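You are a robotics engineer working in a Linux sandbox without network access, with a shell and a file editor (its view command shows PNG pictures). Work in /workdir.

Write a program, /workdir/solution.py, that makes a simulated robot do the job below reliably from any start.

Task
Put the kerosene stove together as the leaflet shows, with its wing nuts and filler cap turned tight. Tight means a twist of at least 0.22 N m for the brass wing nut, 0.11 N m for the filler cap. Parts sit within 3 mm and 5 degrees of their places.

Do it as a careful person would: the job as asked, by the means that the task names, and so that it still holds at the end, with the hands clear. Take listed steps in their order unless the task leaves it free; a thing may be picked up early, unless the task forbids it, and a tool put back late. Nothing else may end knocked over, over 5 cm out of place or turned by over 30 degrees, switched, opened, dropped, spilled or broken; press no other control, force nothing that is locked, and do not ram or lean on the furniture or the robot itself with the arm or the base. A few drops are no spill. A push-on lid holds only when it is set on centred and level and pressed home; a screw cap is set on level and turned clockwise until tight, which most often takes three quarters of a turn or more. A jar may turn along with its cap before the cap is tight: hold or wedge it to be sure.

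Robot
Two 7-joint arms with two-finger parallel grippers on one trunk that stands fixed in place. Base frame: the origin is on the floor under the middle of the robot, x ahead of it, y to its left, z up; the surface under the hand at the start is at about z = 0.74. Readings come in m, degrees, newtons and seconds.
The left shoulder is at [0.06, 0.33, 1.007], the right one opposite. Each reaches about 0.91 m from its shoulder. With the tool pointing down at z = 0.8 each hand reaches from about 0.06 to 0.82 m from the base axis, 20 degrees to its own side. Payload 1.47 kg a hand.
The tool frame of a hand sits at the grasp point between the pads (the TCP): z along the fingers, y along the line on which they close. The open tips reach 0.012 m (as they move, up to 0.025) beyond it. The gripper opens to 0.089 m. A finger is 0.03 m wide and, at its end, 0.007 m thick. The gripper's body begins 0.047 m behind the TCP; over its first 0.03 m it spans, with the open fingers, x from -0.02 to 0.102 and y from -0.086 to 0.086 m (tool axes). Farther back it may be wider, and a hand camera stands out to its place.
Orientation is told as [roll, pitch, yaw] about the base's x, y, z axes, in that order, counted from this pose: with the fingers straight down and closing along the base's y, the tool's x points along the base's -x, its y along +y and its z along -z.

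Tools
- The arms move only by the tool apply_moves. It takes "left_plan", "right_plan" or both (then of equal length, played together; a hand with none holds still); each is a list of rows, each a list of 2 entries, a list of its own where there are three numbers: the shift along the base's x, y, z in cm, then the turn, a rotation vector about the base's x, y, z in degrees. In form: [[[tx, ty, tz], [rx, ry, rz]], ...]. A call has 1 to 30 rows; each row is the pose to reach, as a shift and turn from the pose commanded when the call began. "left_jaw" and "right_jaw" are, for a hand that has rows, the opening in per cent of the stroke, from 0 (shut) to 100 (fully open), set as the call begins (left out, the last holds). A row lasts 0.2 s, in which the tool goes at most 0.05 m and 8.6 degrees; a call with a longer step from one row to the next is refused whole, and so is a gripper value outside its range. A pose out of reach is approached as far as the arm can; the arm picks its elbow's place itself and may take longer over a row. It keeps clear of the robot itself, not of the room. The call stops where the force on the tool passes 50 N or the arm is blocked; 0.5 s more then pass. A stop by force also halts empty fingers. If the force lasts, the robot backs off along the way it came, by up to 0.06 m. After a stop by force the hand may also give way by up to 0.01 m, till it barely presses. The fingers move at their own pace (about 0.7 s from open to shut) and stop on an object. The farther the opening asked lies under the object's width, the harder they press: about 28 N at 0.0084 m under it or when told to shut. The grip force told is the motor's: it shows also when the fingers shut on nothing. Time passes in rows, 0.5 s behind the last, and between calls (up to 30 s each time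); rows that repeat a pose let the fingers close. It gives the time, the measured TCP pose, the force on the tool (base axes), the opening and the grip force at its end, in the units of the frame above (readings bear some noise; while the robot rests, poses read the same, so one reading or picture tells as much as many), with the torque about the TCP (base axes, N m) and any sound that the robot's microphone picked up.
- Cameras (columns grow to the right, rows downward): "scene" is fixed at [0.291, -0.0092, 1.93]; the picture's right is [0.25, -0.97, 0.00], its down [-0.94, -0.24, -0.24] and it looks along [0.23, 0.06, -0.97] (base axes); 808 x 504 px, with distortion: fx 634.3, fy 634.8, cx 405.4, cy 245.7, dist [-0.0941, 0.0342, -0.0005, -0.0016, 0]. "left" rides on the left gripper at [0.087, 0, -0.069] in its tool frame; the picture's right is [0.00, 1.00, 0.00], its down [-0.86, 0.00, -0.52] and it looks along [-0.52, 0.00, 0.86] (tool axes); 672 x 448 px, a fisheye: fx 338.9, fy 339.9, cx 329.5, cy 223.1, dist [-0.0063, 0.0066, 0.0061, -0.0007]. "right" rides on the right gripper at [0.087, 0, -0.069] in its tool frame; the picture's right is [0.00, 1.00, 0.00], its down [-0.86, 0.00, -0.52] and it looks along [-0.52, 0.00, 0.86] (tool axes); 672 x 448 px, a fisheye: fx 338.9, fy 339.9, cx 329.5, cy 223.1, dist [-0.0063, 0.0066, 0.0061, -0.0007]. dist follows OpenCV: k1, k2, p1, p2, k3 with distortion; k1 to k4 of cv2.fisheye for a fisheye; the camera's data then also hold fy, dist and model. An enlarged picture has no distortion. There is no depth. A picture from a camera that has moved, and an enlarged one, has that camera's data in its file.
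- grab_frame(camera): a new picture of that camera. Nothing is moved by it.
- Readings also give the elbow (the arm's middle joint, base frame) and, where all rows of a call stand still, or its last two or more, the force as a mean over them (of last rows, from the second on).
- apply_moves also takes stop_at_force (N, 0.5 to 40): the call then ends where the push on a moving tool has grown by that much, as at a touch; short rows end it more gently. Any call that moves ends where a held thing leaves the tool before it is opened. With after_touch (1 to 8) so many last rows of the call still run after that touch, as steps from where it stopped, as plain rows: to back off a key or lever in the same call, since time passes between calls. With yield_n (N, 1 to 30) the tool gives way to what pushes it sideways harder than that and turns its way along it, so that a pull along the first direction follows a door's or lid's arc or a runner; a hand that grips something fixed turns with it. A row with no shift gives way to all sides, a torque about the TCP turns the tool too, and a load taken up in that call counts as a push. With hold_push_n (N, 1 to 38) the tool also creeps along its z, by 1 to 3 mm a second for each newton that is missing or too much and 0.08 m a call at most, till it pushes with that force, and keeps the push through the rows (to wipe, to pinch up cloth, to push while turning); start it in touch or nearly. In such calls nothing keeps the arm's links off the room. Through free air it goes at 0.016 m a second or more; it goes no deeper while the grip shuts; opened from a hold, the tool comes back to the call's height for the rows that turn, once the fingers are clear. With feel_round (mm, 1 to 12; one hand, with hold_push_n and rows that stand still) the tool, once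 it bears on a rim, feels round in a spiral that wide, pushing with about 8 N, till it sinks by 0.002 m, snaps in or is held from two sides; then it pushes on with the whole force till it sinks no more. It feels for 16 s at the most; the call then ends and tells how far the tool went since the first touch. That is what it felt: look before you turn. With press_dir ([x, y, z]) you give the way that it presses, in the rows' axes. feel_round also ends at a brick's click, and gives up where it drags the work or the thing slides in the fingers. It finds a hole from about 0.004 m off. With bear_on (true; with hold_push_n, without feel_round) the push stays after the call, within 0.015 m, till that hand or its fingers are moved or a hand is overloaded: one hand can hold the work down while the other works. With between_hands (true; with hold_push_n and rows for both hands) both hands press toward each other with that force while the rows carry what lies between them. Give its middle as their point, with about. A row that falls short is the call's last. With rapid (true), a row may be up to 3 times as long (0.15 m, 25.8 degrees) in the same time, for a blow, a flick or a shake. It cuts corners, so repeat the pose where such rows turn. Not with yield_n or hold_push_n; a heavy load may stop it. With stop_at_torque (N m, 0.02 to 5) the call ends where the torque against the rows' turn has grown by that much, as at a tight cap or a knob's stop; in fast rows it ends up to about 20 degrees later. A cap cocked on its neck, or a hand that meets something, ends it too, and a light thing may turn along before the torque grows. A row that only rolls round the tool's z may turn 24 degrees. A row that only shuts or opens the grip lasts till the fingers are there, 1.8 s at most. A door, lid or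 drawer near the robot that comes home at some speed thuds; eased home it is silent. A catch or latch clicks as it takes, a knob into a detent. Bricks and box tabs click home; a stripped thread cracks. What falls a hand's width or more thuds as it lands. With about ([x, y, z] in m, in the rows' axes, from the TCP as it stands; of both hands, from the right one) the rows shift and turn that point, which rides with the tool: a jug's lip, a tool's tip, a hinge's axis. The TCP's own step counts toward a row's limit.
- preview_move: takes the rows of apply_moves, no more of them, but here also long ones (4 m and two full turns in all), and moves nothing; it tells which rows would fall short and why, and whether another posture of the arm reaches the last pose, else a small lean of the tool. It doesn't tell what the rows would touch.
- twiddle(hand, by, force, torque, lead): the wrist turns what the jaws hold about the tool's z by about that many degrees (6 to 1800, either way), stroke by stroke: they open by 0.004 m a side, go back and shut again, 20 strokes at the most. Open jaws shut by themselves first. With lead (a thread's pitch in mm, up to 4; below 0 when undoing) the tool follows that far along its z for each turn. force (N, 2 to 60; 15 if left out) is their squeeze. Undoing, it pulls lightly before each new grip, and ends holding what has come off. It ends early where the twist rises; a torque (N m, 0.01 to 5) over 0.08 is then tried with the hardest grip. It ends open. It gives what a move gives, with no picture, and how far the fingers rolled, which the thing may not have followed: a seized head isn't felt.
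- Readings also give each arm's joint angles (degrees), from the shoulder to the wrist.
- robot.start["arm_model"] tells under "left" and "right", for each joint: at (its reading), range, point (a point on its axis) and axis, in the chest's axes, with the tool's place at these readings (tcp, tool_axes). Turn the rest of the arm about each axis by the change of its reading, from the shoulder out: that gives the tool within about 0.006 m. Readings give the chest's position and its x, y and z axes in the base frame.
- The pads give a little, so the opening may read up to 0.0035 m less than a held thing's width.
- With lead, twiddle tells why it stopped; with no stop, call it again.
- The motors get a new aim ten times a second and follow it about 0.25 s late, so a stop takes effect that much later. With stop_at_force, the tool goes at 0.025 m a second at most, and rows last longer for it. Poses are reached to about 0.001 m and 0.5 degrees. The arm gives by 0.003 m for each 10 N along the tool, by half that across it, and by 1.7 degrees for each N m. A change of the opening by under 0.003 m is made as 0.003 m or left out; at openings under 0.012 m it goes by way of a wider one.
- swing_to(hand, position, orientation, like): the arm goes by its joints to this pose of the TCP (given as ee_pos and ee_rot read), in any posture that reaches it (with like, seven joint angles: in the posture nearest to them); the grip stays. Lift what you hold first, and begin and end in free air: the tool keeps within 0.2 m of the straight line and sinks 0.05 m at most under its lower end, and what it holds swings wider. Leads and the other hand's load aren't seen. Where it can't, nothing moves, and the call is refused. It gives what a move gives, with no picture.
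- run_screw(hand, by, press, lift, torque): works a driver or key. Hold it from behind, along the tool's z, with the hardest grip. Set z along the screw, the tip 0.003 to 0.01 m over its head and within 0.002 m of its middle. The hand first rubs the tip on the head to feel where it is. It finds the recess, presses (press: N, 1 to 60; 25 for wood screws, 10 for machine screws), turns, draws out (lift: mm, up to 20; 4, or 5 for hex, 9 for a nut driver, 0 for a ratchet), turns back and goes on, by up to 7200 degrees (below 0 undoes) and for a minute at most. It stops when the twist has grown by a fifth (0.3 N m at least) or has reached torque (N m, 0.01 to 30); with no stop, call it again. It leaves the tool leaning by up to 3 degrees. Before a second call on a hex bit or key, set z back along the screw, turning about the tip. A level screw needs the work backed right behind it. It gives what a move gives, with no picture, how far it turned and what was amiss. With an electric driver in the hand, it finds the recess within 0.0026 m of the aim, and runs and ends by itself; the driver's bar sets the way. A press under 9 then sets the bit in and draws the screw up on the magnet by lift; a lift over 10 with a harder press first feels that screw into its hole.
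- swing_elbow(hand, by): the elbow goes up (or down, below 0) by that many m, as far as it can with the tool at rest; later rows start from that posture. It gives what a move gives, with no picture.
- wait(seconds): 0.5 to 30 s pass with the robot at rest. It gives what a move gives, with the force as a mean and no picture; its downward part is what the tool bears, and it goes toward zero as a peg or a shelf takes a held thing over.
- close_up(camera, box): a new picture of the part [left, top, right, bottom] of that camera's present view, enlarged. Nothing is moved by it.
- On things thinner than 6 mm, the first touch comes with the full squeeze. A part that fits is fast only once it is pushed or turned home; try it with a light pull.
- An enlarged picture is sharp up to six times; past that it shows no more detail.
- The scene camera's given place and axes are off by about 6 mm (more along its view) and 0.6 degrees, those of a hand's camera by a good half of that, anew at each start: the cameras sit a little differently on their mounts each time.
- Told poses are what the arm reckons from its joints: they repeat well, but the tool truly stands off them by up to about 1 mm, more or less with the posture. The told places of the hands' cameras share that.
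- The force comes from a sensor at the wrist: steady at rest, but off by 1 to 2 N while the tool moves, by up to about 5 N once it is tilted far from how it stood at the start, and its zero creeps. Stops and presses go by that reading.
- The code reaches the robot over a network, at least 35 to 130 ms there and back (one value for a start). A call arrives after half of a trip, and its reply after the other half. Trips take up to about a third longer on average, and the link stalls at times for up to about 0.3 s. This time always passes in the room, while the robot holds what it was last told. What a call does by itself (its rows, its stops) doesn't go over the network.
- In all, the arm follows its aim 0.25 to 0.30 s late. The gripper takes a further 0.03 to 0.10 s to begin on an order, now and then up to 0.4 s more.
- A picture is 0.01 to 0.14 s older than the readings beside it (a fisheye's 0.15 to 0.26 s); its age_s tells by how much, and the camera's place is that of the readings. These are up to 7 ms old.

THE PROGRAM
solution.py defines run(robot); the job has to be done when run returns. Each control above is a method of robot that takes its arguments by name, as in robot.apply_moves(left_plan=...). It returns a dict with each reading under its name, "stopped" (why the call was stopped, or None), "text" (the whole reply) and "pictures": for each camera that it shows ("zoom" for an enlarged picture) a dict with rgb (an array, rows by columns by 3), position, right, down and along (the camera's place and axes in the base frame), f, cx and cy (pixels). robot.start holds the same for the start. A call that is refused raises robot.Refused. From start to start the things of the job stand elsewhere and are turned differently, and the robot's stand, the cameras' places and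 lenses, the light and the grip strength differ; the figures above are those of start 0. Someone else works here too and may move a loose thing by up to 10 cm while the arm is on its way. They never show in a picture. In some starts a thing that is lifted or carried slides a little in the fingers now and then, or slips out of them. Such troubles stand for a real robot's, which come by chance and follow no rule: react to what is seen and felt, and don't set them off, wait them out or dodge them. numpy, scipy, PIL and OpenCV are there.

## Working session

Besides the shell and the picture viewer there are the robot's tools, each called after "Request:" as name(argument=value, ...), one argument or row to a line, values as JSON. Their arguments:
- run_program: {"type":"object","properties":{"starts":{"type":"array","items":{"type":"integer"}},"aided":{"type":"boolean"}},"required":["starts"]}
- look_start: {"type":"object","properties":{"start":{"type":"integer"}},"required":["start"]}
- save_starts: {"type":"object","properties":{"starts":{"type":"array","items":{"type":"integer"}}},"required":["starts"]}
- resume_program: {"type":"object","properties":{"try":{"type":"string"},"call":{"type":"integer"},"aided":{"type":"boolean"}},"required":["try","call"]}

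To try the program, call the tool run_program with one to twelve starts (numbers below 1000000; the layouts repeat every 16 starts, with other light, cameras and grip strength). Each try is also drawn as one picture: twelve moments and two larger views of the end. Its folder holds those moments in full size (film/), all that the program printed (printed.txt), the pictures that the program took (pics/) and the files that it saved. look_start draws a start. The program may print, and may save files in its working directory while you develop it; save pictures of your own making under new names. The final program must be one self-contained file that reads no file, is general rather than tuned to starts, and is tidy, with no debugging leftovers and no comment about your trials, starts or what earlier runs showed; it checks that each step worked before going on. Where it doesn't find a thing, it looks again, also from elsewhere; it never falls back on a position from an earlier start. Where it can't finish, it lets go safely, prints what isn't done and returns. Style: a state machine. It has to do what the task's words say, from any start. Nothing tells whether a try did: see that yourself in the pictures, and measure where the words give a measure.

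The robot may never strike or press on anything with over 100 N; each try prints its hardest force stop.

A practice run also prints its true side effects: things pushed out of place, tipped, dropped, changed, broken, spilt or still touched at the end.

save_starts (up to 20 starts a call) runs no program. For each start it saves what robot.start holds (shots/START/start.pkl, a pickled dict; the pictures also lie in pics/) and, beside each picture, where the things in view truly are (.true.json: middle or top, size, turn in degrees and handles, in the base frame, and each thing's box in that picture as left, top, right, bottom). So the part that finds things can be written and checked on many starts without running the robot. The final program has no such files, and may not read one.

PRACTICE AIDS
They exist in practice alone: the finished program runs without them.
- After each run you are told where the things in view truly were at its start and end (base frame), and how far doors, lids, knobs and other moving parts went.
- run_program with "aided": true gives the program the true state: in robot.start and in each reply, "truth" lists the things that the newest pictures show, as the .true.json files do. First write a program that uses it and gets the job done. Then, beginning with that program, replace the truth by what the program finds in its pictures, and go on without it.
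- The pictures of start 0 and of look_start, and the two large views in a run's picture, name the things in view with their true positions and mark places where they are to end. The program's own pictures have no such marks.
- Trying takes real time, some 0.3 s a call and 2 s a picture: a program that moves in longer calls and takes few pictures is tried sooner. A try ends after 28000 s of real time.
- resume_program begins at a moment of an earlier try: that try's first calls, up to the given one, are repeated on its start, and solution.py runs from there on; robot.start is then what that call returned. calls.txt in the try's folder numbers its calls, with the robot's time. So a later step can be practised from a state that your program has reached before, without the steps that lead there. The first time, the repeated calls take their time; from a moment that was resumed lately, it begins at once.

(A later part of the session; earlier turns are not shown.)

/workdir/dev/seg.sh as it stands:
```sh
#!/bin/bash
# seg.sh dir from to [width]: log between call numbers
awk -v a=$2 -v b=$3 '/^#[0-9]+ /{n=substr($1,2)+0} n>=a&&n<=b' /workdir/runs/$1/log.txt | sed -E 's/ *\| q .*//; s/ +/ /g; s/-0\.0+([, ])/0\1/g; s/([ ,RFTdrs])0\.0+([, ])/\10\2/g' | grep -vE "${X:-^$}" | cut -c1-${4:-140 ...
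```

View /workdir/dev/o.png

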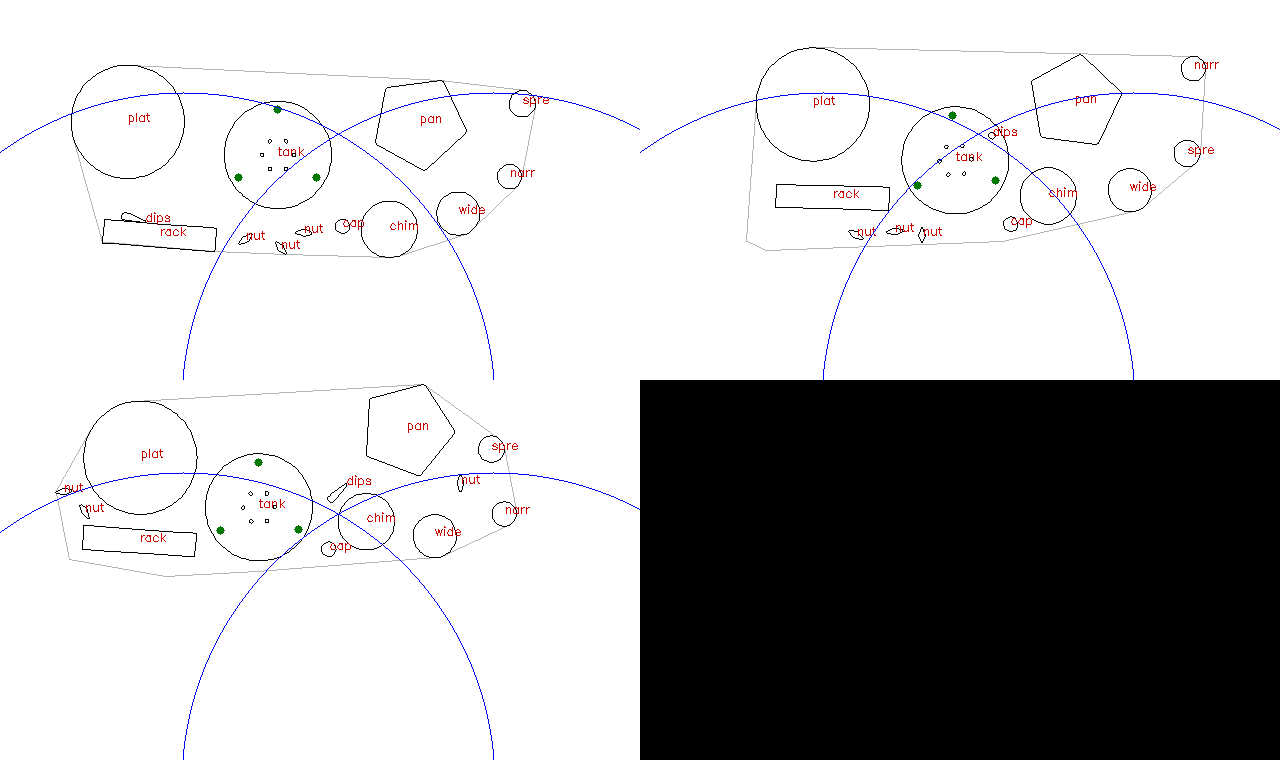

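```bash
cd /workdir && X='^==' dev/seg.sh 036_start51 97 105 130 | grep -v "review.*M(0.[5-9]"; echo; X='^==| l1 P' dev/seg.sh 036_start52 132 192 130 | grep -v "review.*M(0.[5-9]" | awk 'NR<12||NR>22'; echo; X='^==' dev/seg.sh 036_start52 534 560 130 | grep -v "review.*M(0.[5-9]"; grep -E "search.* nut" runs/036_start52/log.txt | cut -c1-170
```

```text
#97 t202 l26 force=4 P632.5,150.1,828.6 R0,0.2,150.0 F-0.2,0.4,-0.1 T-0.09,-0.04,0 w40.5/0
#98 t203 l1 jaw=0 P632.0,149.4,828.6 R0.1,0.2,149.9 F-1.6,-1.7,0 T0.12,-0.09,-0.04 w22.9/28
#99 t209 l25 force=25 P515.4,159.4,828.6 R0,0.3,150.0 F-0.1,-0.2,0.3 T0.02,-0.01,0.01 w0.0/20 the held thing left the to
#100 t210 l1 jaw=46.1 P515.4,159.4,828.5 R0,0.2,150.0 F-0.3,0,0.0 T-0.01,-0.04,0.01 w40.5/0
#101 t212 l8 P515.3,159.4,958.8 R0,0.3,150.0 F-0.5,0.4,0.4 T-0.08,-0.07,0.01 w40.5/0
 find_near slide tank M(0.19,188) d0.5,-0.1,0 r0,0.0,0.5 s0.1
>> Setback: the tank wouldn't slide (stopped in row 25 (left hand): the held thing left the tool; the commanded pose is now the me
#103 t214 l1 jaw=56.7 P515.4,159.5,958.7 R0,0.3,150.0 F-0.6,0.3,0 T-0.06,-0.09,0.01 w50.4/0
#104 t215 l4 P515.5,159.6,1019.0 R0,0.3,150.0 F-0.2,0,0.2 T-0.01,-0.03,0.01 w50.4/0
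 errand wick left seat 0.8 -0,0,-80 -> 0,0,-90 cpu 0
#105 t220 l20 jaw=24.7 P571.9,516.9,912.9 R-0.1,0,-79.7 F-0.2,-0.3,0.1 T0.02,-0.02,0.01 w21.6/0
 find_near fetch wick M(1.00,60) d-1.1,0.9,0 r0,0,0 s-0.3

#132 t246 l7 P342.7,341.3,913.6 R0.1,0,-88.3 F-0.1,0.2,-0.2 T-0.03,-0.03,-0.01 w8.1/28
#133 t252 l28 P508.1,136.4,1047.7 R0.2,0.3,74.8 F0,0.0,-0.2 T0.01,-0.02,-0.01 w8.1/28
#134 t254 l7 P527.8,64.9,1047.7 R0.2,0.3,26.9 F-0.1,0.5,-0.2 T-0.06,-0.03,0 w8.1/28
 fit look_at_stove tank M(0.89,1067) d-0.1,0,0 r0,0,-0.2 s-0.0
#136 t256 l4 P526.8,65.1,933.4 R0.2,0.3,26.4 F0,0.1,-0.1 T-0.02,-0.01,-0.01 w8.1/28
 fit look_at_load wick M(0.61,40) d0.2,0.3,0 r-0.2,0.1,0 s0.1
 best_fit look_at_load wick M(0.79,57) d-4.2,0.4,-3.5 r0,-7.6,0 s-0.2
 fit look_at_guide tank M(0.53,10) d0.5,0.6,0 r0,0,0.0 s0.0
#138 t258 l2 P532.0,66.6,915.6 R0.1,7.8,26.4 F0.2,0.3,-0.1 T-0.04,0.01,0.02 w8.1/28
#139 t259 l7 force=4 P532.3,67.1,911.1 R0.1,7.8,26.4 F0,0.1,0.4 T0,-0.08,0 w8.1/28 the force on the tool chan
#142 t263 l7 force=4 P535.2,67.7,910.8 R0.1,7.8,26.4 F-0.1,0.4,-0.1 T-0.06,-0.04,0.01 w8.1/28 the force on the tool chan
#178 t305 l7 force=4 P536.9,69.2,902.7 R0.1,7.5,26.4 F1.3,0.6,0.5 T0.03,-0.12,0.01 w8.1/28
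#179 t306 l6 force=4 P536.5,68.6,898.3 R0,7.7,26.4 F0.4,-0.3,0.1 T0.03,-0.08,0 w8.1/28 the force on the tool chan
#180 t307 l2 P536.5,69.1,914.9 R0.1,7.7,26.4 F-0.3,0.2,0.1 T-0.02,-0.06,0.01 w8.1/28
#182 t310 l7 force=4 P529.3,65.7,911.3 R0,7.7,26.9 F0.4,0.2,0.2 T-0.02,0.01,0.01 w8.1/28 the force on the tool chan
>> Setback: the wick doesn't go into its place.
#184 t312 l4 P529.2,65.8,974.3 R0.1,7.7,26.9 F-0.2,0.4,-0.2 T-0.05,-0.04,0 w8.1/28
#185 t314 l3 P532.2,67.1,1043.4 R0.2,7.8,26.4 F-0.2,0.1,-0.3 T-0.02,-0.05,0 w8.1/28
 fit look_at_stove tank M(0.84,1092) d-0.2,-0.7,0 r0,0,0 s-0.0
#187 t316 l4 P532.1,66.5,928.8 R0.1,7.8,26.4 F0,0.2,0 T-0.01,-0.02,0.01 w8.1/28
 fit look_at_load wick M(0.76,39) d-0.1,0.3,-0.2 r0.3,0.1,0 s0.3
 best_fit look_at_load wick M(0.84,46) d-5.0,0.7,-1.6 r0,-6.1,0 s-0.2
 fit look_at_guide tank M(0.65,17) d0.6,0.9,0 r0,0,0.0 s-0.0
#190 t320 l7 force=4 P528.3,65.0,905.1 R0.3,0.3,26.4 F0.3,0.1,-0.6 T-0.09,-0.05,0 w8.1/28
#191 t321 l6 force=4 P528.7,65.0,879.8 R0.3,0.3,26.4 F0.1,0.4,-0.2 T-0.05,-0.04,-0.01 w8.1/28
#192 t322 l1 jaw=18 P528.7,65.0,879.7 R0.3,0.3,26.4 F-0.2,0.4,-0.2 T-0.06,-0.05,-0.01 w15.6/0

#534 t982 l3 P592.8,43.8,1007.5 R0.2,0.1,152.8 F-0.7,0.2,0.1 T-0.02,-0.14,-0.01 w40.0/0
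>> Done: nut.
 errand nut right seat 1.0 0,0,135 -> -0,0,-64 cpu 0
#535 t987 l17 P348.0,446.3,1159.9 R0.2,0,-157.8 F-0.3,0.5,0.2 T-0.06,-0.08,-0.01 w40.0/0
#536 t993 r27 jaw=29.2 P238.8,184.9,861.8 R0.1,0.3,135.0 F0.9,0.5,0 T-0.06,0.16,0 w26.0/0
 fit review nut M(0.16,27) d4.0,-1.4,0 r0,0,2.7 s-0.1
 search review nut []
 find_near fetch nut M(0.08,13) d6.0,0.1,0 r0,0,-24.1 s-0.0
>> Setback: the nut isn't where it was.
#539 t995 r1 jaw=40.4 P238.8,185.1,862.3 R0,0.2,135.0 F0.6,0.4,-0.1 T-0.05,0.11,0 w36.0/0
#540 t996 r4 P238.7,184.9,922.3 R-0.2,0.1,135.0 F0.9,0.4,-0.1 T-0.05,0.15,0 w36.0/0
#541 t1002 r26 P346.2,-445.8,1159.9 R-0.2,0.1,157.8 F0.8,0.4,-0.1 T-0.04,0.14,-0.01 w36.0/0
#542 t1007 l17 jaw=100 P277.0,75.8,926.4 R-25.0,45.0,-120.2 F-0.6,0.5,0.4 T-0.08,-0.06,-0.09 w88.8/0
#544 t1011 l17 P347.8,446.2,1160.5 R0.1,-0.1,-158.0 F-0.3,0.2,0.2 T-0.03,-0.09,-0.01 w88.8/0
#545 t1015 l16 jaw=100 P244.8,330.4,1000.2 R25.1,45.3,140.0 F-0.3,0.4,0.4 T0.04,-0.04,-0.02 w88.8/0
#547 t1022 l30 jaw=100 P158.5,71.8,1159.6 R-24.2,43.9,-179.5 F-0.8,0.5,0.3 T-0.06,-0.05,-0.14 w88.8/0
>> Setback: the left hand was stopped on its way (it fell short).
#548 t1023 l1 jaw=100 P158.6,71.8,1159.6 R-24.2,44.1,-179.5 F-0.7,0.5,0.3 T-0.06,-0.05,-0.15 w88.8/0
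 errand rack right RELAY [329.0,322.9,739.6 | 0,0,91.5] 4.0 0,-0,-88 -> 0,-0,-88 cpu 4
#549 t1030 l13 P347.8,446.5,1159.8 R-0.1,0.1,-157.9 F-0.4,0.3,0.3 T-0.03,-0.09,0 w88.8/0
#550 t1036 r27 jaw=71.9 P329.2,303.3,869.5 R-0.1,0.1,-88.9 F1.0,0.8,0.3 T-0.10,0.18,-0.01 w64.0/0
 fit review rack M(1.00,165) d-1.0,2.7,0 r0,0,0 s-0.5
 find_near fetch rack M(1.00,175) d-0.8,1.8,-0.1 r0,0,0.1 s-0.9
#553 t1037 r1 P327.6,304.8,869.5 R-0.1,0.1,-88.9 F0.7,0.6,0.3 T-0.06,0.13,-0.01 w64.0/0
#554 t1042 r19 force=4 P327.8,305.4,774.6 R-0.1,0.1,-88.9 F0.6,0.9,0.3 T-0.11,0.11,-0.01 w64.0/0
#555 t1044 r1 jaw=0 P328.0,305.2,774.6 R-0.1,0.1,-88.9 F0.5,0.5,0.6 T-0.17,0.10,0.01 w50.1/28
#556 t1045 r4 force=25 P328.6,323.2,774.6 R-0.1,0.1,-88.9 F1.0,-0.2,0.2 T0.03,0.13,0 w50.1/28
#557 t1046 r1 jaw=71.9 P328.5,323.2,774.5 R-0.1,0.1,-88.9 F0.9,0.1,0.1 T-0.01,0.16,0 w63.6/0
#558 t1048 r6 P328.9,323.3,870.0 R-0.1,0.1,-88.9 F0.6,0.6,0.3 T-0.07,0.13,-0.01 w63.6/0
 find_near slide rack M(0.99,166) d-0.6,0.8,-0.1 r0,0,-0.5 s-0.6
 errand nut right seat 1.0 0,-0,-116 -> 0,-0,116 cpu 0
#560 t1050 r5 jaw=29.2 P281.7,184.8,862.3 R-0.1,0.1,-116.5 F0.9,0.3,0.3 T-0.03,0.17,0.01 w25.6/0
 find_near fetch nut M(0.95,173) d0.2,-0.5,0 r0,0.0,0.6 s-0.1
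  search discover nut [(0.53, '[329.5,99.6,740.0 | -0.0,0.0,157.3]'), (0.47, '[282.0,185.1,740.0 | -0.0,0.0,64.0]'), (0.37, '[409.6,458.1,740.0 | 0.0,-0.0,125.1]')]
  search review nut [(0.3, '[239.5,184.3,740.0 | 0.0,0.0,135.2]')]
  search review nut []
  search discover nut [(0.54, '[328.6,100.1,740.0 | 0.0,-0.0,155.1]')]
```

```bash
cd /workdir && wc -l src/* dev/hooks.py && cat src/a_geometry.py src/b_parts.py
```

```text
   315 src/a_geometry.py
   239 src/b_parts.py
   412 src/c_vision.py
   214 src/d_arm.py
   159 src/e_bench.py
   242 src/f_planner.py
   536 src/g_task.py
    88 dev/hooks.py
  2205 total
"""Puts the kerosene stove together with a two-armed robot.

The hand cameras find every part by its colour and then fit its edges to a model of it. A small planner
chooses hand, grip and path. A state machine works through the leaflet and checks each step before the next.
Lengths are in metres (in the shape tables in millimetres), angles in degrees, poses are 4 x 4 matrices.
"""
import copy
import functools
import itertools
import math
from dataclasses import dataclass, replace
from enum import Enum

import cv2
import numpy as np
from scipy.spatial.transform import Rotation

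MM = 0.001
TABLE = 0.74


class Trouble(Exception):
    """A step did not work out; the text says why."""


# ---------------------------------------------------------------------------------------------- geometry

def frame(position=(0, 0, 0), roll=0.0, pitch=0.0, yaw=0.0):
    """The pose, or the stack of poses, at a position and turned about the base's x, y and z in that order."""
    angles = np.stack(np.broadcast_arrays(roll, pitch, yaw), -1)
    shape = np.broadcast_shapes(angles.shape, np.shape(position))[:-1]
    pose = np.zeros(shape + (4, 4))
    turns = Rotation.from_euler("xyz", angles.reshape(-1, 3), degrees=True).as_matrix()
    pose[..., :3, :3] = turns.reshape(angles.shape + (3,))
    pose[..., :3, 3] = position
    pose[..., 3, 3] = 1
    return pose


def twist(vector):
    """The pose that shifts by vector[:3] and turns by the rotation vector vector[3:]."""
    pose = np.eye(4)
    pose[:3, :3] = cv2.Rodrigues(np.radians(np.asarray(vector[3:], float)))[0]
    pose[:3, 3] = vector[:3]
    return pose


def shifted(pose, x=0.0, y=0.0, z=0.0):
    """The pose moved along the base's axes."""
    return frame((x, y, z)) @ pose


def carry(pose, points):
    return points @ np.swapaxes(pose[..., :3, :3], -1, -2) + pose[..., None, :3, 3]


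def step_between(start, end):
    """The shift and the rotation vector, in the base's axes, that lead from one pose to another."""
    turn = Rotation.from_matrix(end[..., :3, :3] @ np.swapaxes(start[..., :3, :3], -1, -2))
    return end[..., :3, 3] - start[..., :3, 3], turn.as_rotvec(degrees=True)


def length(vectors):
    return np.linalg.norm(vectors, axis=-1)


def unit(vectors):
    return vectors / np.maximum(length(vectors), 1e-12)[..., None]


def dot(a, b):
    return (a * b).sum(-1)


def wrap(angle, period=360.0):
    return (angle + period / 2) % period - period / 2


def bearing(vector):
    return np.degrees(np.arctan2(vector[..., 1], vector[..., 0]))


def polar(radius, angle):
    return radius * math.cos(math.radians(angle)), radius * math.sin(math.radians(angle))


def around(point, half):
    """The corners of a level square about the point."""
    return point[:2] - half, point[:2] + half


def lean(pose):
    """The angle between a pose's z axis and the base's."""
    return math.degrees(math.acos(np.clip(pose[2, 2], -1, 1)))


inverse = np.linalg.inv
FINGERS_DOWN = frame(pitch=180)


def tool_pose(position, roll=0.0, pitch=0.0, yaw=0.0):
    return frame(position, roll, pitch, yaw) @ FINGERS_DOWN


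def tool_angles(pose):
    return Rotation.from_matrix((pose @ FINGERS_DOWN)[..., :3, :3]).as_euler("xyz", degrees=True)


def span(low, high, step):
    return np.linspace(low, high, max(2, math.ceil(abs(high - low) / step) + 1))


class Tube:
    """An upright hollow or solid cylinder."""

    def __init__(self, outer, inner, low, high, at=(0, 0)):
        self.outer, self.inner, self.low, self.high = np.array([outer, inner, low, high]) * MM
        self.at = np.array(at) * MM

    def distance(self, points):
        radius = np.hypot(points[..., 0] - self.at[0], points[..., 1] - self.at[1])
        across = np.maximum(radius - self.outer, self.inner - radius) if self.inner else radius - self.outer
        along = np.maximum(points[..., 2] - self.high, self.low - points[..., 2])
        return np.hypot(np.maximum(across, 0), np.maximum(along, 0)) + np.minimum(np.maximum(across, along), 0)

    def hides(self, points, rays, reach):
        """Whether the rays that leave the points meet the tube within their reach."""
        flat, way = points[:, :2] - self.at, rays[:, :2]
        square = np.maximum(dot(way, way), 1e-12)
        nearest = -dot(flat, way) / square
        miss = dot(flat, flat) - nearest ** 2 * square
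        outer = np.sqrt(np.maximum((self.outer - 0.3 * MM) ** 2 - miss, 0) / square)
        inner = np.sqrt(np.maximum((self.inner + 0.3 * MM) ** 2 - miss, 0) / square) * (self.inner > 0)
        rise = np.where(np.abs(rays[:, 2]) < 1e-9, 1e-9, rays[:, 2])
        levels = (np.array([[self.low + 0.2 * MM], [self.high - 0.2 * MM]]) - points[:, 2]) / rise
        first, last = np.maximum(levels.min(0), MM), np.minimum(levels.max(0), reach)
        return ((np.minimum(last, nearest - inner) > np.maximum(first, nearest - outer))
                | (np.minimum(last, nearest + outer) > np.maximum(first, nearest + inner)))

    def skin(self, step):
        rings = [(self.outer, z) for z in span(self.low, self.high, step)]
        rings += [(r, z) for r in span(self.inner, self.outer, step)[:-1] for z in (self.low, self.high)]
        return np.array([(*(self.at + polar(r, angle)), z) for r, z in rings
                         for angle in np.linspace(0, 360, int(6.3 * r / step) + 6, endpoint=False)])


class Box:
    """A box given by its extents, turned about z."""

    def __init__(self, xs, ys, zs, yaw=0):
        extents = np.sort(np.array([xs, ys, zs]) * MM)
        self.half = (extents[:, 1] - extents[:, 0]) / 2
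        self.pose = frame(yaw=yaw) @ frame(extents.mean(1))

    def local(self, points):
        return (points - self.pose[:3, 3]) @ self.pose[:3, :3]

    def distance(self, points):
        beyond = np.abs(self.local(points)) - self.half
        return length(np.maximum(beyond, 0)) + np.minimum(beyond.max(-1), 0)

    def hides(self, points, rays, reach):
        start, way = self.local(points), rays @ self.pose[:3, :3]
        way = np.where(np.abs(way) < 1e-9, 1e-9, way)
        walls = np.stack([(sign * (self.half - 0.3 * MM) - start) / way for sign in (-1, 1)])
        return np.minimum(walls.max(0).min(1), reach) > np.maximum(walls.min(0).max(1), MM)

    def skin(self, step):
        grid = np.array(list(itertools.product(*(span(-half, half, step) for half in self.half))))
        return carry(self.pose, grid[(np.abs(grid) > self.half - 1e-9).any(1)])


def circle(radius, z, at=(0, 0)):
    """An edge, as sample points with their tangents."""
    angles = np.linspace(0, 2 * np.pi, int(24 + 1.1 * radius), endpoint=False)
    cos, sin = np.cos(angles), np.sin(angles)
    points = np.stack([at[0] + radius * cos, at[1] + radius * sin, z + 0 * cos], 1) * MM
    return np.hstack([points, np.stack([-sin, cos, 0 * cos], 1)])


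def polyline(*corners, yaw=0, step=3.0):
    """An edge, as sample points with their tangents."""
    corners = carry(frame(yaw=yaw), np.array(corners, float))
    return np.array([np.r_[(a + (b - a) * share) * MM, unit(b - a)] for a, b in zip(corners, corners[1:])
                     for count in [math.ceil(length(b - a) / step)] for share in (np.arange(count) + 0.5) / count])


class Flank:
    """The side of a cylinder or cone, whose outline depends on where it is seen from."""

    def __init__(self, radii, heights, at=(0, 0)):
        shares = np.linspace(0, 1, 4 + int(abs(heights[1] - heights[0]) / 4))[:, None]
        self.radii = (radii[0] + (radii[1] - radii[0]) * shares) * MM
        self.heights = (heights[0] + (heights[1] - heights[0]) * shares) * MM
        self.slope = (radii[1] - radii[0]) / (heights[1] - heights[0])
        self.at = np.array(at) * MM

    def outline(self, eye):
        offset = eye[:2] - self.at
        cosine = (self.radii[0, 0] + self.slope * (eye[2] - self.heights[0, 0])) / max(length(offset), 1e-9)
        if abs(cosine) > 0.9:
            return np.zeros((0, 6))
        edges = []
        for side in (-1, 1):
            out = np.array(polar(1, bearing(offset) + side * math.degrees(math.acos(cosine))))
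            tangent = np.tile(unit(np.r_[self.slope * out, 1]), (len(self.radii), 1))
            edges.append(np.hstack([self.at + self.radii * out, self.heights, tangent]))
        return np.vstack(edges)


class Shoulder:
    """The round corner between two flanks, given by three points of the profile; it shows where it is the outline."""

    def __init__(self, *profile):
        self.slopes = np.diff(profile, axis=0)
        self.edge = circle(*profile[1])

    def outline(self, eye):
        sight = eye - self.edge[:, :3]
        outward = dot(unit(self.edge[:, :2]), sight[:, :2])
        below, above = (outward * rise - sight[:, 2] * run for run, rise in self.slopes)
        return self.edge[below * above < 0]


def lathe(*profile):
    """The flanks and shoulders of a round part, from its profile as pairs of radius and height."""
    flanks = [Flank((a[0], b[0]), (a[1] + 1, b[1] - 1)) for a, b in zip(profile, profile[1:]) if b[1] - a[1] > 5]
    return flanks + [Shoulder(*corner) for corner in zip(profile, profile[1:], profile[2:])]


class Shape:
    """Solids, for what a thing fills and hides, and edges, for what a camera sees of it.

    It looks the same again after a turn about z by its period; a round shape has none.
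    """

    def __init__(self, solids, edges=(), flanks=(), period=None, step=7 * MM):
        self.solids, self.flanks, self.period = solids, flanks, period
        self.edges = np.vstack([np.zeros((0, 6)), *edges])
        self.skin = np.vstack([solid.skin(step) for solid in solids])
        self.radius = length(self.skin[:, :2]).max()
        self.bounds = self.skin.min(0), self.skin.max(0)
        self.middle = np.mean(self.bounds, 0)
        self.reach = length(self.skin - self.middle).max()


@dataclass(eq=False)
class Thing:
    kind: str
    shape: Shape
    pose: np.ndarray

    @property
    def position(self):
        return self.pose[:3, 3]

    @property
    def middle(self):
        return self.pose[:3, :3] @ self.shape.middle + self.position

    @property
    def top(self):
        return self.pose[:3, 2] * self.shape.bounds[1][2] + self.position

    @property
    def skin(self):
        return carry(self.pose, self.shape.skin)

    @property
    def edges(self):
        return carry(self.pose, self.shape.edges[:, :3])

    def at(self, pose):
        return Thing(self.kind, self.shape, pose)

    def extent(self, margin):
        """The lowest and the highest corner of an upright box round the thing."""
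        half = np.abs(self.pose[:3, :3]) @ (self.shape.bounds[1] - self.shape.middle) + margin
        return self.middle - half, self.middle + half

    def distance(self, points, within=0.05):
        """How far the points are from the thing, told up to a limit."""
        local = (points - self.position) @ self.pose[:3, :3]
        near = ((local > self.shape.bounds[0] - within) & (local < self.shape.bounds[1] + within)).all(-1)
        distances = np.full(near.shape, within)
        if near.any():
            local = local[near]
            distances[near] = np.minimum(within, np.min([solid.distance(local) for solid in self.shape.solids], 0))
        return distances

    def hides(self, points, rays, reach):
        inward = inverse(self.pose)
        points, rays = carry(inward, points), rays @ inward[:3, :3].T
        return np.any([solid.hides(points, rays, reach) for solid in self.shape.solids], 0)

    def joined(self, parts):
        """The thing with the parts on it, as one thing to look at."""
        parts = [part.at(inverse(self.pose) @ part.pose) for part in parts]
        shape = copy.copy(self.shape)
        shape.solids = shape.solids + parts
        shape.edges = np.vstack([shape.edges] + [
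            np.hstack([part.edges, part.shape.edges[:, 3:] @ part.pose[:3, :3].T]) for part in parts])
        return Thing(self.kind, shape, self.pose)


def hidden(points, eyes, blockers):
    """Whether one of the blockers stands between each point and its eye."""
    points, eyes = np.broadcast_arrays(points, eyes)
    rays, reach, blocked = unit(eyes - points), length(eyes - points), np.zeros(len(points), bool)
    for blocker in blockers:
        along = np.clip(dot(blocker.middle - points, rays), 0, reach)
        near = ~blocked & (length(points + along[:, None] * rays - blocker.middle) < 1.2 * blocker.shape.reach)
        if near.any():
            blocked[near] = blocker.hides(points[near], rays[near], reach[near])
    return blocked


# ------------------------------------------------------------------------------------------------- parts

WICK_TUBES = [polar(34, angle) for angle in range(0, 360, 60)]
POSTS = [polar(96, angle) for angle in (90, 210, 330)]
NECK = polar(93, -90)
GAUGE_TUBE = polar(94.5, 30)
RACK_HOLES = [(x, 0, 8) for x in range(-90, 71, 32)]
BARS = range(0, 360, 72)


def sleeve(outer, height):
    return Shape([Tube(outer, outer - 3, 0, height)],
                 [circle(outer, height), circle(outer - 3, height), circle(outer, 0)],
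                 [Flank((outer, outer), (4, height - 4))])


def wing(yaw):
    profile = [(6.5, 9.3), (7.5, 15), (10, 17.5), (13, 18), (16, 16.5), (17, 13), (15, 8.5), (7.5, 3)]
    return [polyline(*[(x, y, z) for x, z in profile], yaw=yaw, step=1.5) for y in (-1.7, 1.7)]


SHAPES = {
    "tank": Shape(
        [Tube(114, 0, 0, 60), Tube(36, 0, 60, 91), Tube(64, 41, 91, 98.2), Tube(53.9, 48.8, 98, 106.2),
         Tube(27, 0, 91, 98.2), Tube(19, 0, 98, 110.2), Tube(10.4, 8.7, 60, 76.2, NECK),
         Tube(6.6, 4.4, 60, 84.2, GAUGE_TUBE)]
        + [Tube(7.3, 5.3, 60, 101.2, at) for at in WICK_TUBES]
        + [tube for at in POSTS for tube in (Tube(7, 0, 60, 190, at), Tube(3, 0, 190, 211, at))],
        [circle(19, 110.2), circle(22.05, 98.2), circle(27, 98.2), circle(41, 98.2), circle(48.8, 106.2),
         circle(53.9, 106.2), circle(64, 98.2)]
        + [circle(radius, 101.2, at) for at in WICK_TUBES for radius in (5.3, 7.3)]
        + [circle(radius, 76.2, NECK) for radius in (8.7, 10.4)]
        + [circle(radius, 84.2, GAUGE_TUBE) for radius in (4.4, 6.6)]
        + [edge for at in POSTS for edge in (circle(7, 190, at), circle(2.2, 211, at))],
        [flank for at in POSTS for flank in (Flank((7, 7), (110, 186), at), Flank((3, 3), (193, 209), at))],
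        period=360),
    "rack": Shape(
        [Box((-120, 120), (-25, 25), (0, 32))],
        [polyline((-120, -25, z), (120, -25, z), (120, 25, z), (-120, 25, z), (-120, -25, z)) for z in (0, 32)],
        period=180),
    "wick": Shape([Tube(3.9, 0, 2, 58.5), Tube(3, 0, 0, 60)], [circle(4, 51.3)],
                  lathe((0, 0), (3, 0), (4, 2.2), (4, 51.3)) + lathe((3.85, 51.3), (3.85, 59.15), (0, 60))),
    "dipstick": Shape(
        [Tube(3, 0, 2.7, 33.5), Tube(1.5, 0, 0, 2.7), Tube(7.4, 0, 36.5, 48.2), Tube(5, 0, 33.5, 51)], [circle(5, 51)],
        lathe((0, 0), (1.5, 0), (3, 2.7), (3, 33.5)) + lathe((0, 33.5), (5.5, 33.5), (7.5, 36.5), (7.5, 48.2), (5, 51)),
        step=4 * MM),
    "cap": Shape([Tube(15.4, 0, 0, 16.5), Tube(14.7, 0, 0, 17)], [circle(15.45, 0), circle(14.75, 17)],
                 lathe((15.45, 0), (15.45, 16.3), (14.75, 17))),
    "narrow sleeve": sleeve(26, 68),
    "wide sleeve": sleeve(46, 78),
    "chimney": sleeve(60, 84),
    "spreader": Shape([Tube(22, 0, 0, 6), Tube(28, 0, 6, 9), Tube(7.5, 0, 9, 28)],
                      [circle(28, 9), circle(28, 6)], [Flank((7.5, 7.5), (16, 25))]),
    "plate": Shape(
        [Tube(120.5, 62.2, 0, 2.5), Tube(120.5, 117.5, 0, 12)],
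        [circle(120.5, 12), circle(117.5, 12), circle(120.5, 0), circle(62.2, 2.5)]
        + [circle(4, 2.5, at) for at in POSTS], period=120),
    "nut": Shape(
        [Tube(7, 3.15, 0, 9), Box((6, 17), (-1.7, 1.7), (7, 17)), Box((6, 17), (-1.7, 1.7), (7, 17), 180)],
        [circle(7.5, 0), circle(6.8, 9.3), circle(3.35, 9.3), *wing(0), *wing(180)],
        lathe((7.5, 0), (6.8, 9.3)), period=180, step=4 * MM),
    "pan ring": Shape(
        [Tube(60, 54, 0, 6), Tube(72, 54, 6, 10)]
        + [box for yaw in BARS for box in (Box((34, 101), (-3, 3), (29, 41), yaw),
                                           Box((56, 70), (-3, 3), (10, 29), yaw))],
        [circle(72, 10), circle(54, 10)]
        + [polyline((36, y, z), (99, y, z), yaw=yaw, step=5) for yaw in BARS for y in (-3, 3) for z in (29, 41)],
        period=72),
}


def fingertip(opening):
    """How far the fingertips reach beyond the TCP; the fingers swing on links."""
    return math.sqrt(0.055 ** 2 - (0.035465 - (0.089 - opening) / 2) ** 2) - 0.030039


def hand_shape(opening):
    """The hand with its camera, in the tool frame."""
    return hand_with_gap(round(2 * opening / MM) / 2)


@functools.cache
def hand_with_gap(gap):
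    half, tip = gap / 2, fingertip(gap * MM) / MM
    fingers = [box for side in (-1, 1) for box in (
        Box((-15, 15), (side * half, side * (half + 7)), (tip - 42, tip)),
        Box((-11, 11), (side * (half + 7), side * (half + 13.5)), (tip - 42, tip - 9)),
        Box((-15, 15), (side * (half - 10), side * (half + 19)), (tip - 58, tip - 38)),
        Box((-8, 8), (side * half, side * min(half + 50, 87)), (-95, tip - 52)))]
    body = [Box((-28, 32), (-51, 51), (-150, -45)), Box((-58, -28), (-20, 20), (-120, -80)),
            Box((92, 112), (-18, 18), (-102, -62)), Box((70, 92), (-18, 18), (-102, -74)),
            Box((30, 80), (-5, 5), (-135, -100)), Tube(48, 0, -290, -150)]
    shape = Shape(fingers + body, step=22 * MM)
    front = np.vstack([box.skin(9 * MM) for box in fingers[2::4] + fingers[3::4] + body[:4]])
    skin = np.vstack([shape.skin[shape.skin[:, 2] < -0.1], front[front[:, 2] > -0.1]]
                     + [box.skin(6 * MM) for box in fingers[0::4] + fingers[1::4]])
    shape.skin = skin[np.min([solid.distance(skin) for solid in shape.solids], 0) > -MM]
    shape.solids = fingers + body[:1]
    return shape


LOOSE = 4.5 * MM


@dataclass
class Grip:
    """A way to hold a part: the tool's pose in the part's frame and the part's width there, give or take tolerance.

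    The hand comes down to it from lift above, with the jaws at opening, and carries it at a share of its usual pace.
    """
    pose: np.ndarray
    width: float
    opening: float
    cost: float = 0.0
    lift: float = 0.095
    tolerance: float = LOOSE
    pace: float = 1.0

    @property
    def release(self):
        return max(self.width + 8 * MM, 13 * MM)

    def turned(self, yaw):
        return replace(self, pose=frame(yaw=yaw) @ self.pose)


def pinches(point, depth, width, opening, pitches=(0, 10, -10, 20, -20, 30, -30), base=np.eye(4), cost=0.0, **manner):
    """Grips on a point, closing along y, with the lowest corner of the fingertips depth under it (all in mm)."""
    grips = []
    for pitch, yaw in itertools.product(pitches, (0, 180)):
        cos, sin = polar(1, abs(pitch))
        inward = min(15, depth / max(2 * sin, 1e-9))
        upward = (depth - inward * sin) / cos
        pad = np.array([np.sign(pitch) * (inward - 15), 0, fingertip(width * MM) / MM - upward])
        pose = base @ tool_pose(np.array(point) * MM, 0, pitch, yaw) @ frame(-pad * MM)
        grips.append(Grip(pose, width * MM, opening * MM, cost + abs(pitch) / 7, **manner))
    return grips


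ANY_TURN = range(0, 360, 15)
LYING_DIPSTICK = frame((0, 0, 7.8 * MM), pitch=83.5) @ frame((0, 0, -42.25 * MM))

GRIPS = {
    "wick": (pinches((0, 0, 56), 10, 8, 22, (0, 10, -10, 20, -20)), ANY_TURN[:12]),
    "dipstick": (pinches((0, 0, 7.5), 6.3, 15, 27, (35, 45, 25, 55, 0, 15, -15, -30, -45), inverse(LYING_DIPSTICK))
                 + pinches((-11, 0, 7.5), 6.3, 15, 27, (0,), inverse(LYING_DIPSTICK), cost=2), [0]),
    "cap": (pinches((0, 0, 11), 7, 30.4, 44, (0,)), ANY_TURN[:12]),
    "narrow sleeve": (pinches((0, 0, 58), 12, 52, 70), ANY_TURN[:12]),
    "spreader": (pinches((0, 0, 22), 9, 15, 34), ANY_TURN[:12]),
    "wide sleeve": (pinches((0, 43.2, 73), 5, 5.7, 22), ANY_TURN),
    "chimney": (pinches((0, 57.5, 79), 5, 5, 22), ANY_TURN),
    "plate": (pinches((0, 0, 1), 1, 57.65, 65, (0,), frame((0, -90 * MM, 0.7 * MM), roll=-1.2), tolerance=0.25 * MM,
                      pace=0.5), range(0, 360, 20)),
    "nut": (pinches((0, 0, 5), 3, 14.5, 26) + pinches((0, 0, 13), 8, 34, 44, base=frame(yaw=90), cost=1.5), [0]),
    "pan ring": (pinches((53, 0, 36), 9, 6, 22, (0,)) + pinches((53, 0, 36), 11, 6, 22, (10, -10, 20, -20), cost=3), BARS),
    "rack": (pinches((0, 0, 24), 12, 50, 64), [0]),
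}
HANDLES = {NECK: (70, 6, 21, (0, 15, -15)), GAUGE_TUBE: (76, 10, 13, (0, 15, -15)),
           **{spot: (130, 20, 14, (50, -45)) for spot in POSTS}}


@functools.cache
def handle_grips(spot):
    """The grips on one of the tank's upright stubs that the hand can come down to without meeting the tank."""
    height, depth, width, pitches = HANDLES[spot]
    tank, ways = Thing("tank", SHAPES["tank"], np.eye(4)), frame(np.outer(span(0, 0.13, 0.015), (0, 0, 1)))
    return [grip for base in frame(np.r_[spot, 0] * MM, yaw=np.arange(0, 180, 20))
            for grip in pinches((0, 0, height), depth, width, width + 20, pitches, base, lift=0.13)
            if tank.distance(carry(ways @ grip.pose, hand_shape(grip.opening).skin)).min() > MM]


@dataclass
class Thread:
    """How a part is screwed down, with lengths in mm.

    When set on, it stands slack above its home. The fingertips work at tips above its foot, and the jaws change
    between shut and wide. A winged part is driven by its wings, which lie loosely between the jaws.
    """
    pitch: float
    slack: float
    tips: float
    shut: float
    wide: float
    torque: float
    winged: bool

    @property
    def angle(self):
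        """About how far the part has to be turned."""
        return 360 * self.slack / self.pitch


CAP_THREAD = Thread(2.0, 4.5, 4.0, 0, 42, 0.2, False)
NUT_THREAD = Thread(1.0, 6.5, 10.5, 8, 40, 0.34, True)


@dataclass(eq=False)
class Seat:
    """Where a part belongs on the tank, with heights in mm.

    Its foot is home at level. Counted from there, it is brought at hover, meets its guide at entry, is surely in
    the guide below inside, and is let go at drop or, without one, where it bears.
    """
    kind: str
    spot: tuple
    level: float
    hover: float
    entry: float
    inside: float
    drop: float = None
    yaws: range = ANY_TURN
    thread: Thread = None
    guide: str = "tank"

    @property
    def rest(self):
        """How far over its home the part is when the hand lets go."""
        return (self.thread.slack if self.thread else self.drop or 0) * MM

    def pose(self, yaw=0):
        return frame(np.array([*self.spot, self.level]) * MM, yaw=yaw)


MIDDLE = (0, 0)
LEAFLET = [
    *(Seat("wick", spot, 60, 62, 41, 30, drop=9) for spot in WICK_TUBES),
    Seat("dipstick", GAUGE_TUBE, 60, 45, 24, 14, drop=3),
    Seat("cap", NECK, 62, 40, 14, 8, thread=CAP_THREAD),
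    Seat("narrow sleeve", MIDDLE, 98.2, 40, 14, 3),
    Seat("spreader", MIDDLE, 160.2, 35, 6, 3),
    Seat("wide sleeve", MIDDLE, 98.2, 105, 71, 6.5, drop=5),
    Seat("chimney", MIDDLE, 98.2, 105, 78, 7, drop=6.5),
    Seat("plate", MIDDLE, 190, 42, 21, 3, yaws=range(0, 360, 120)),
    *(Seat("nut", spot, 192.5, 40, 18.5, 14, thread=NUT_THREAD) for spot in POSTS),
    Seat("pan ring", MIDDLE, 186.5, 50, 6, 3, yaws=range(-90, 270, 72), guide="plate"),
]
ON_THE_TABLE = Seat("any", MIDDLE, 0, 95, 0, 6)
```

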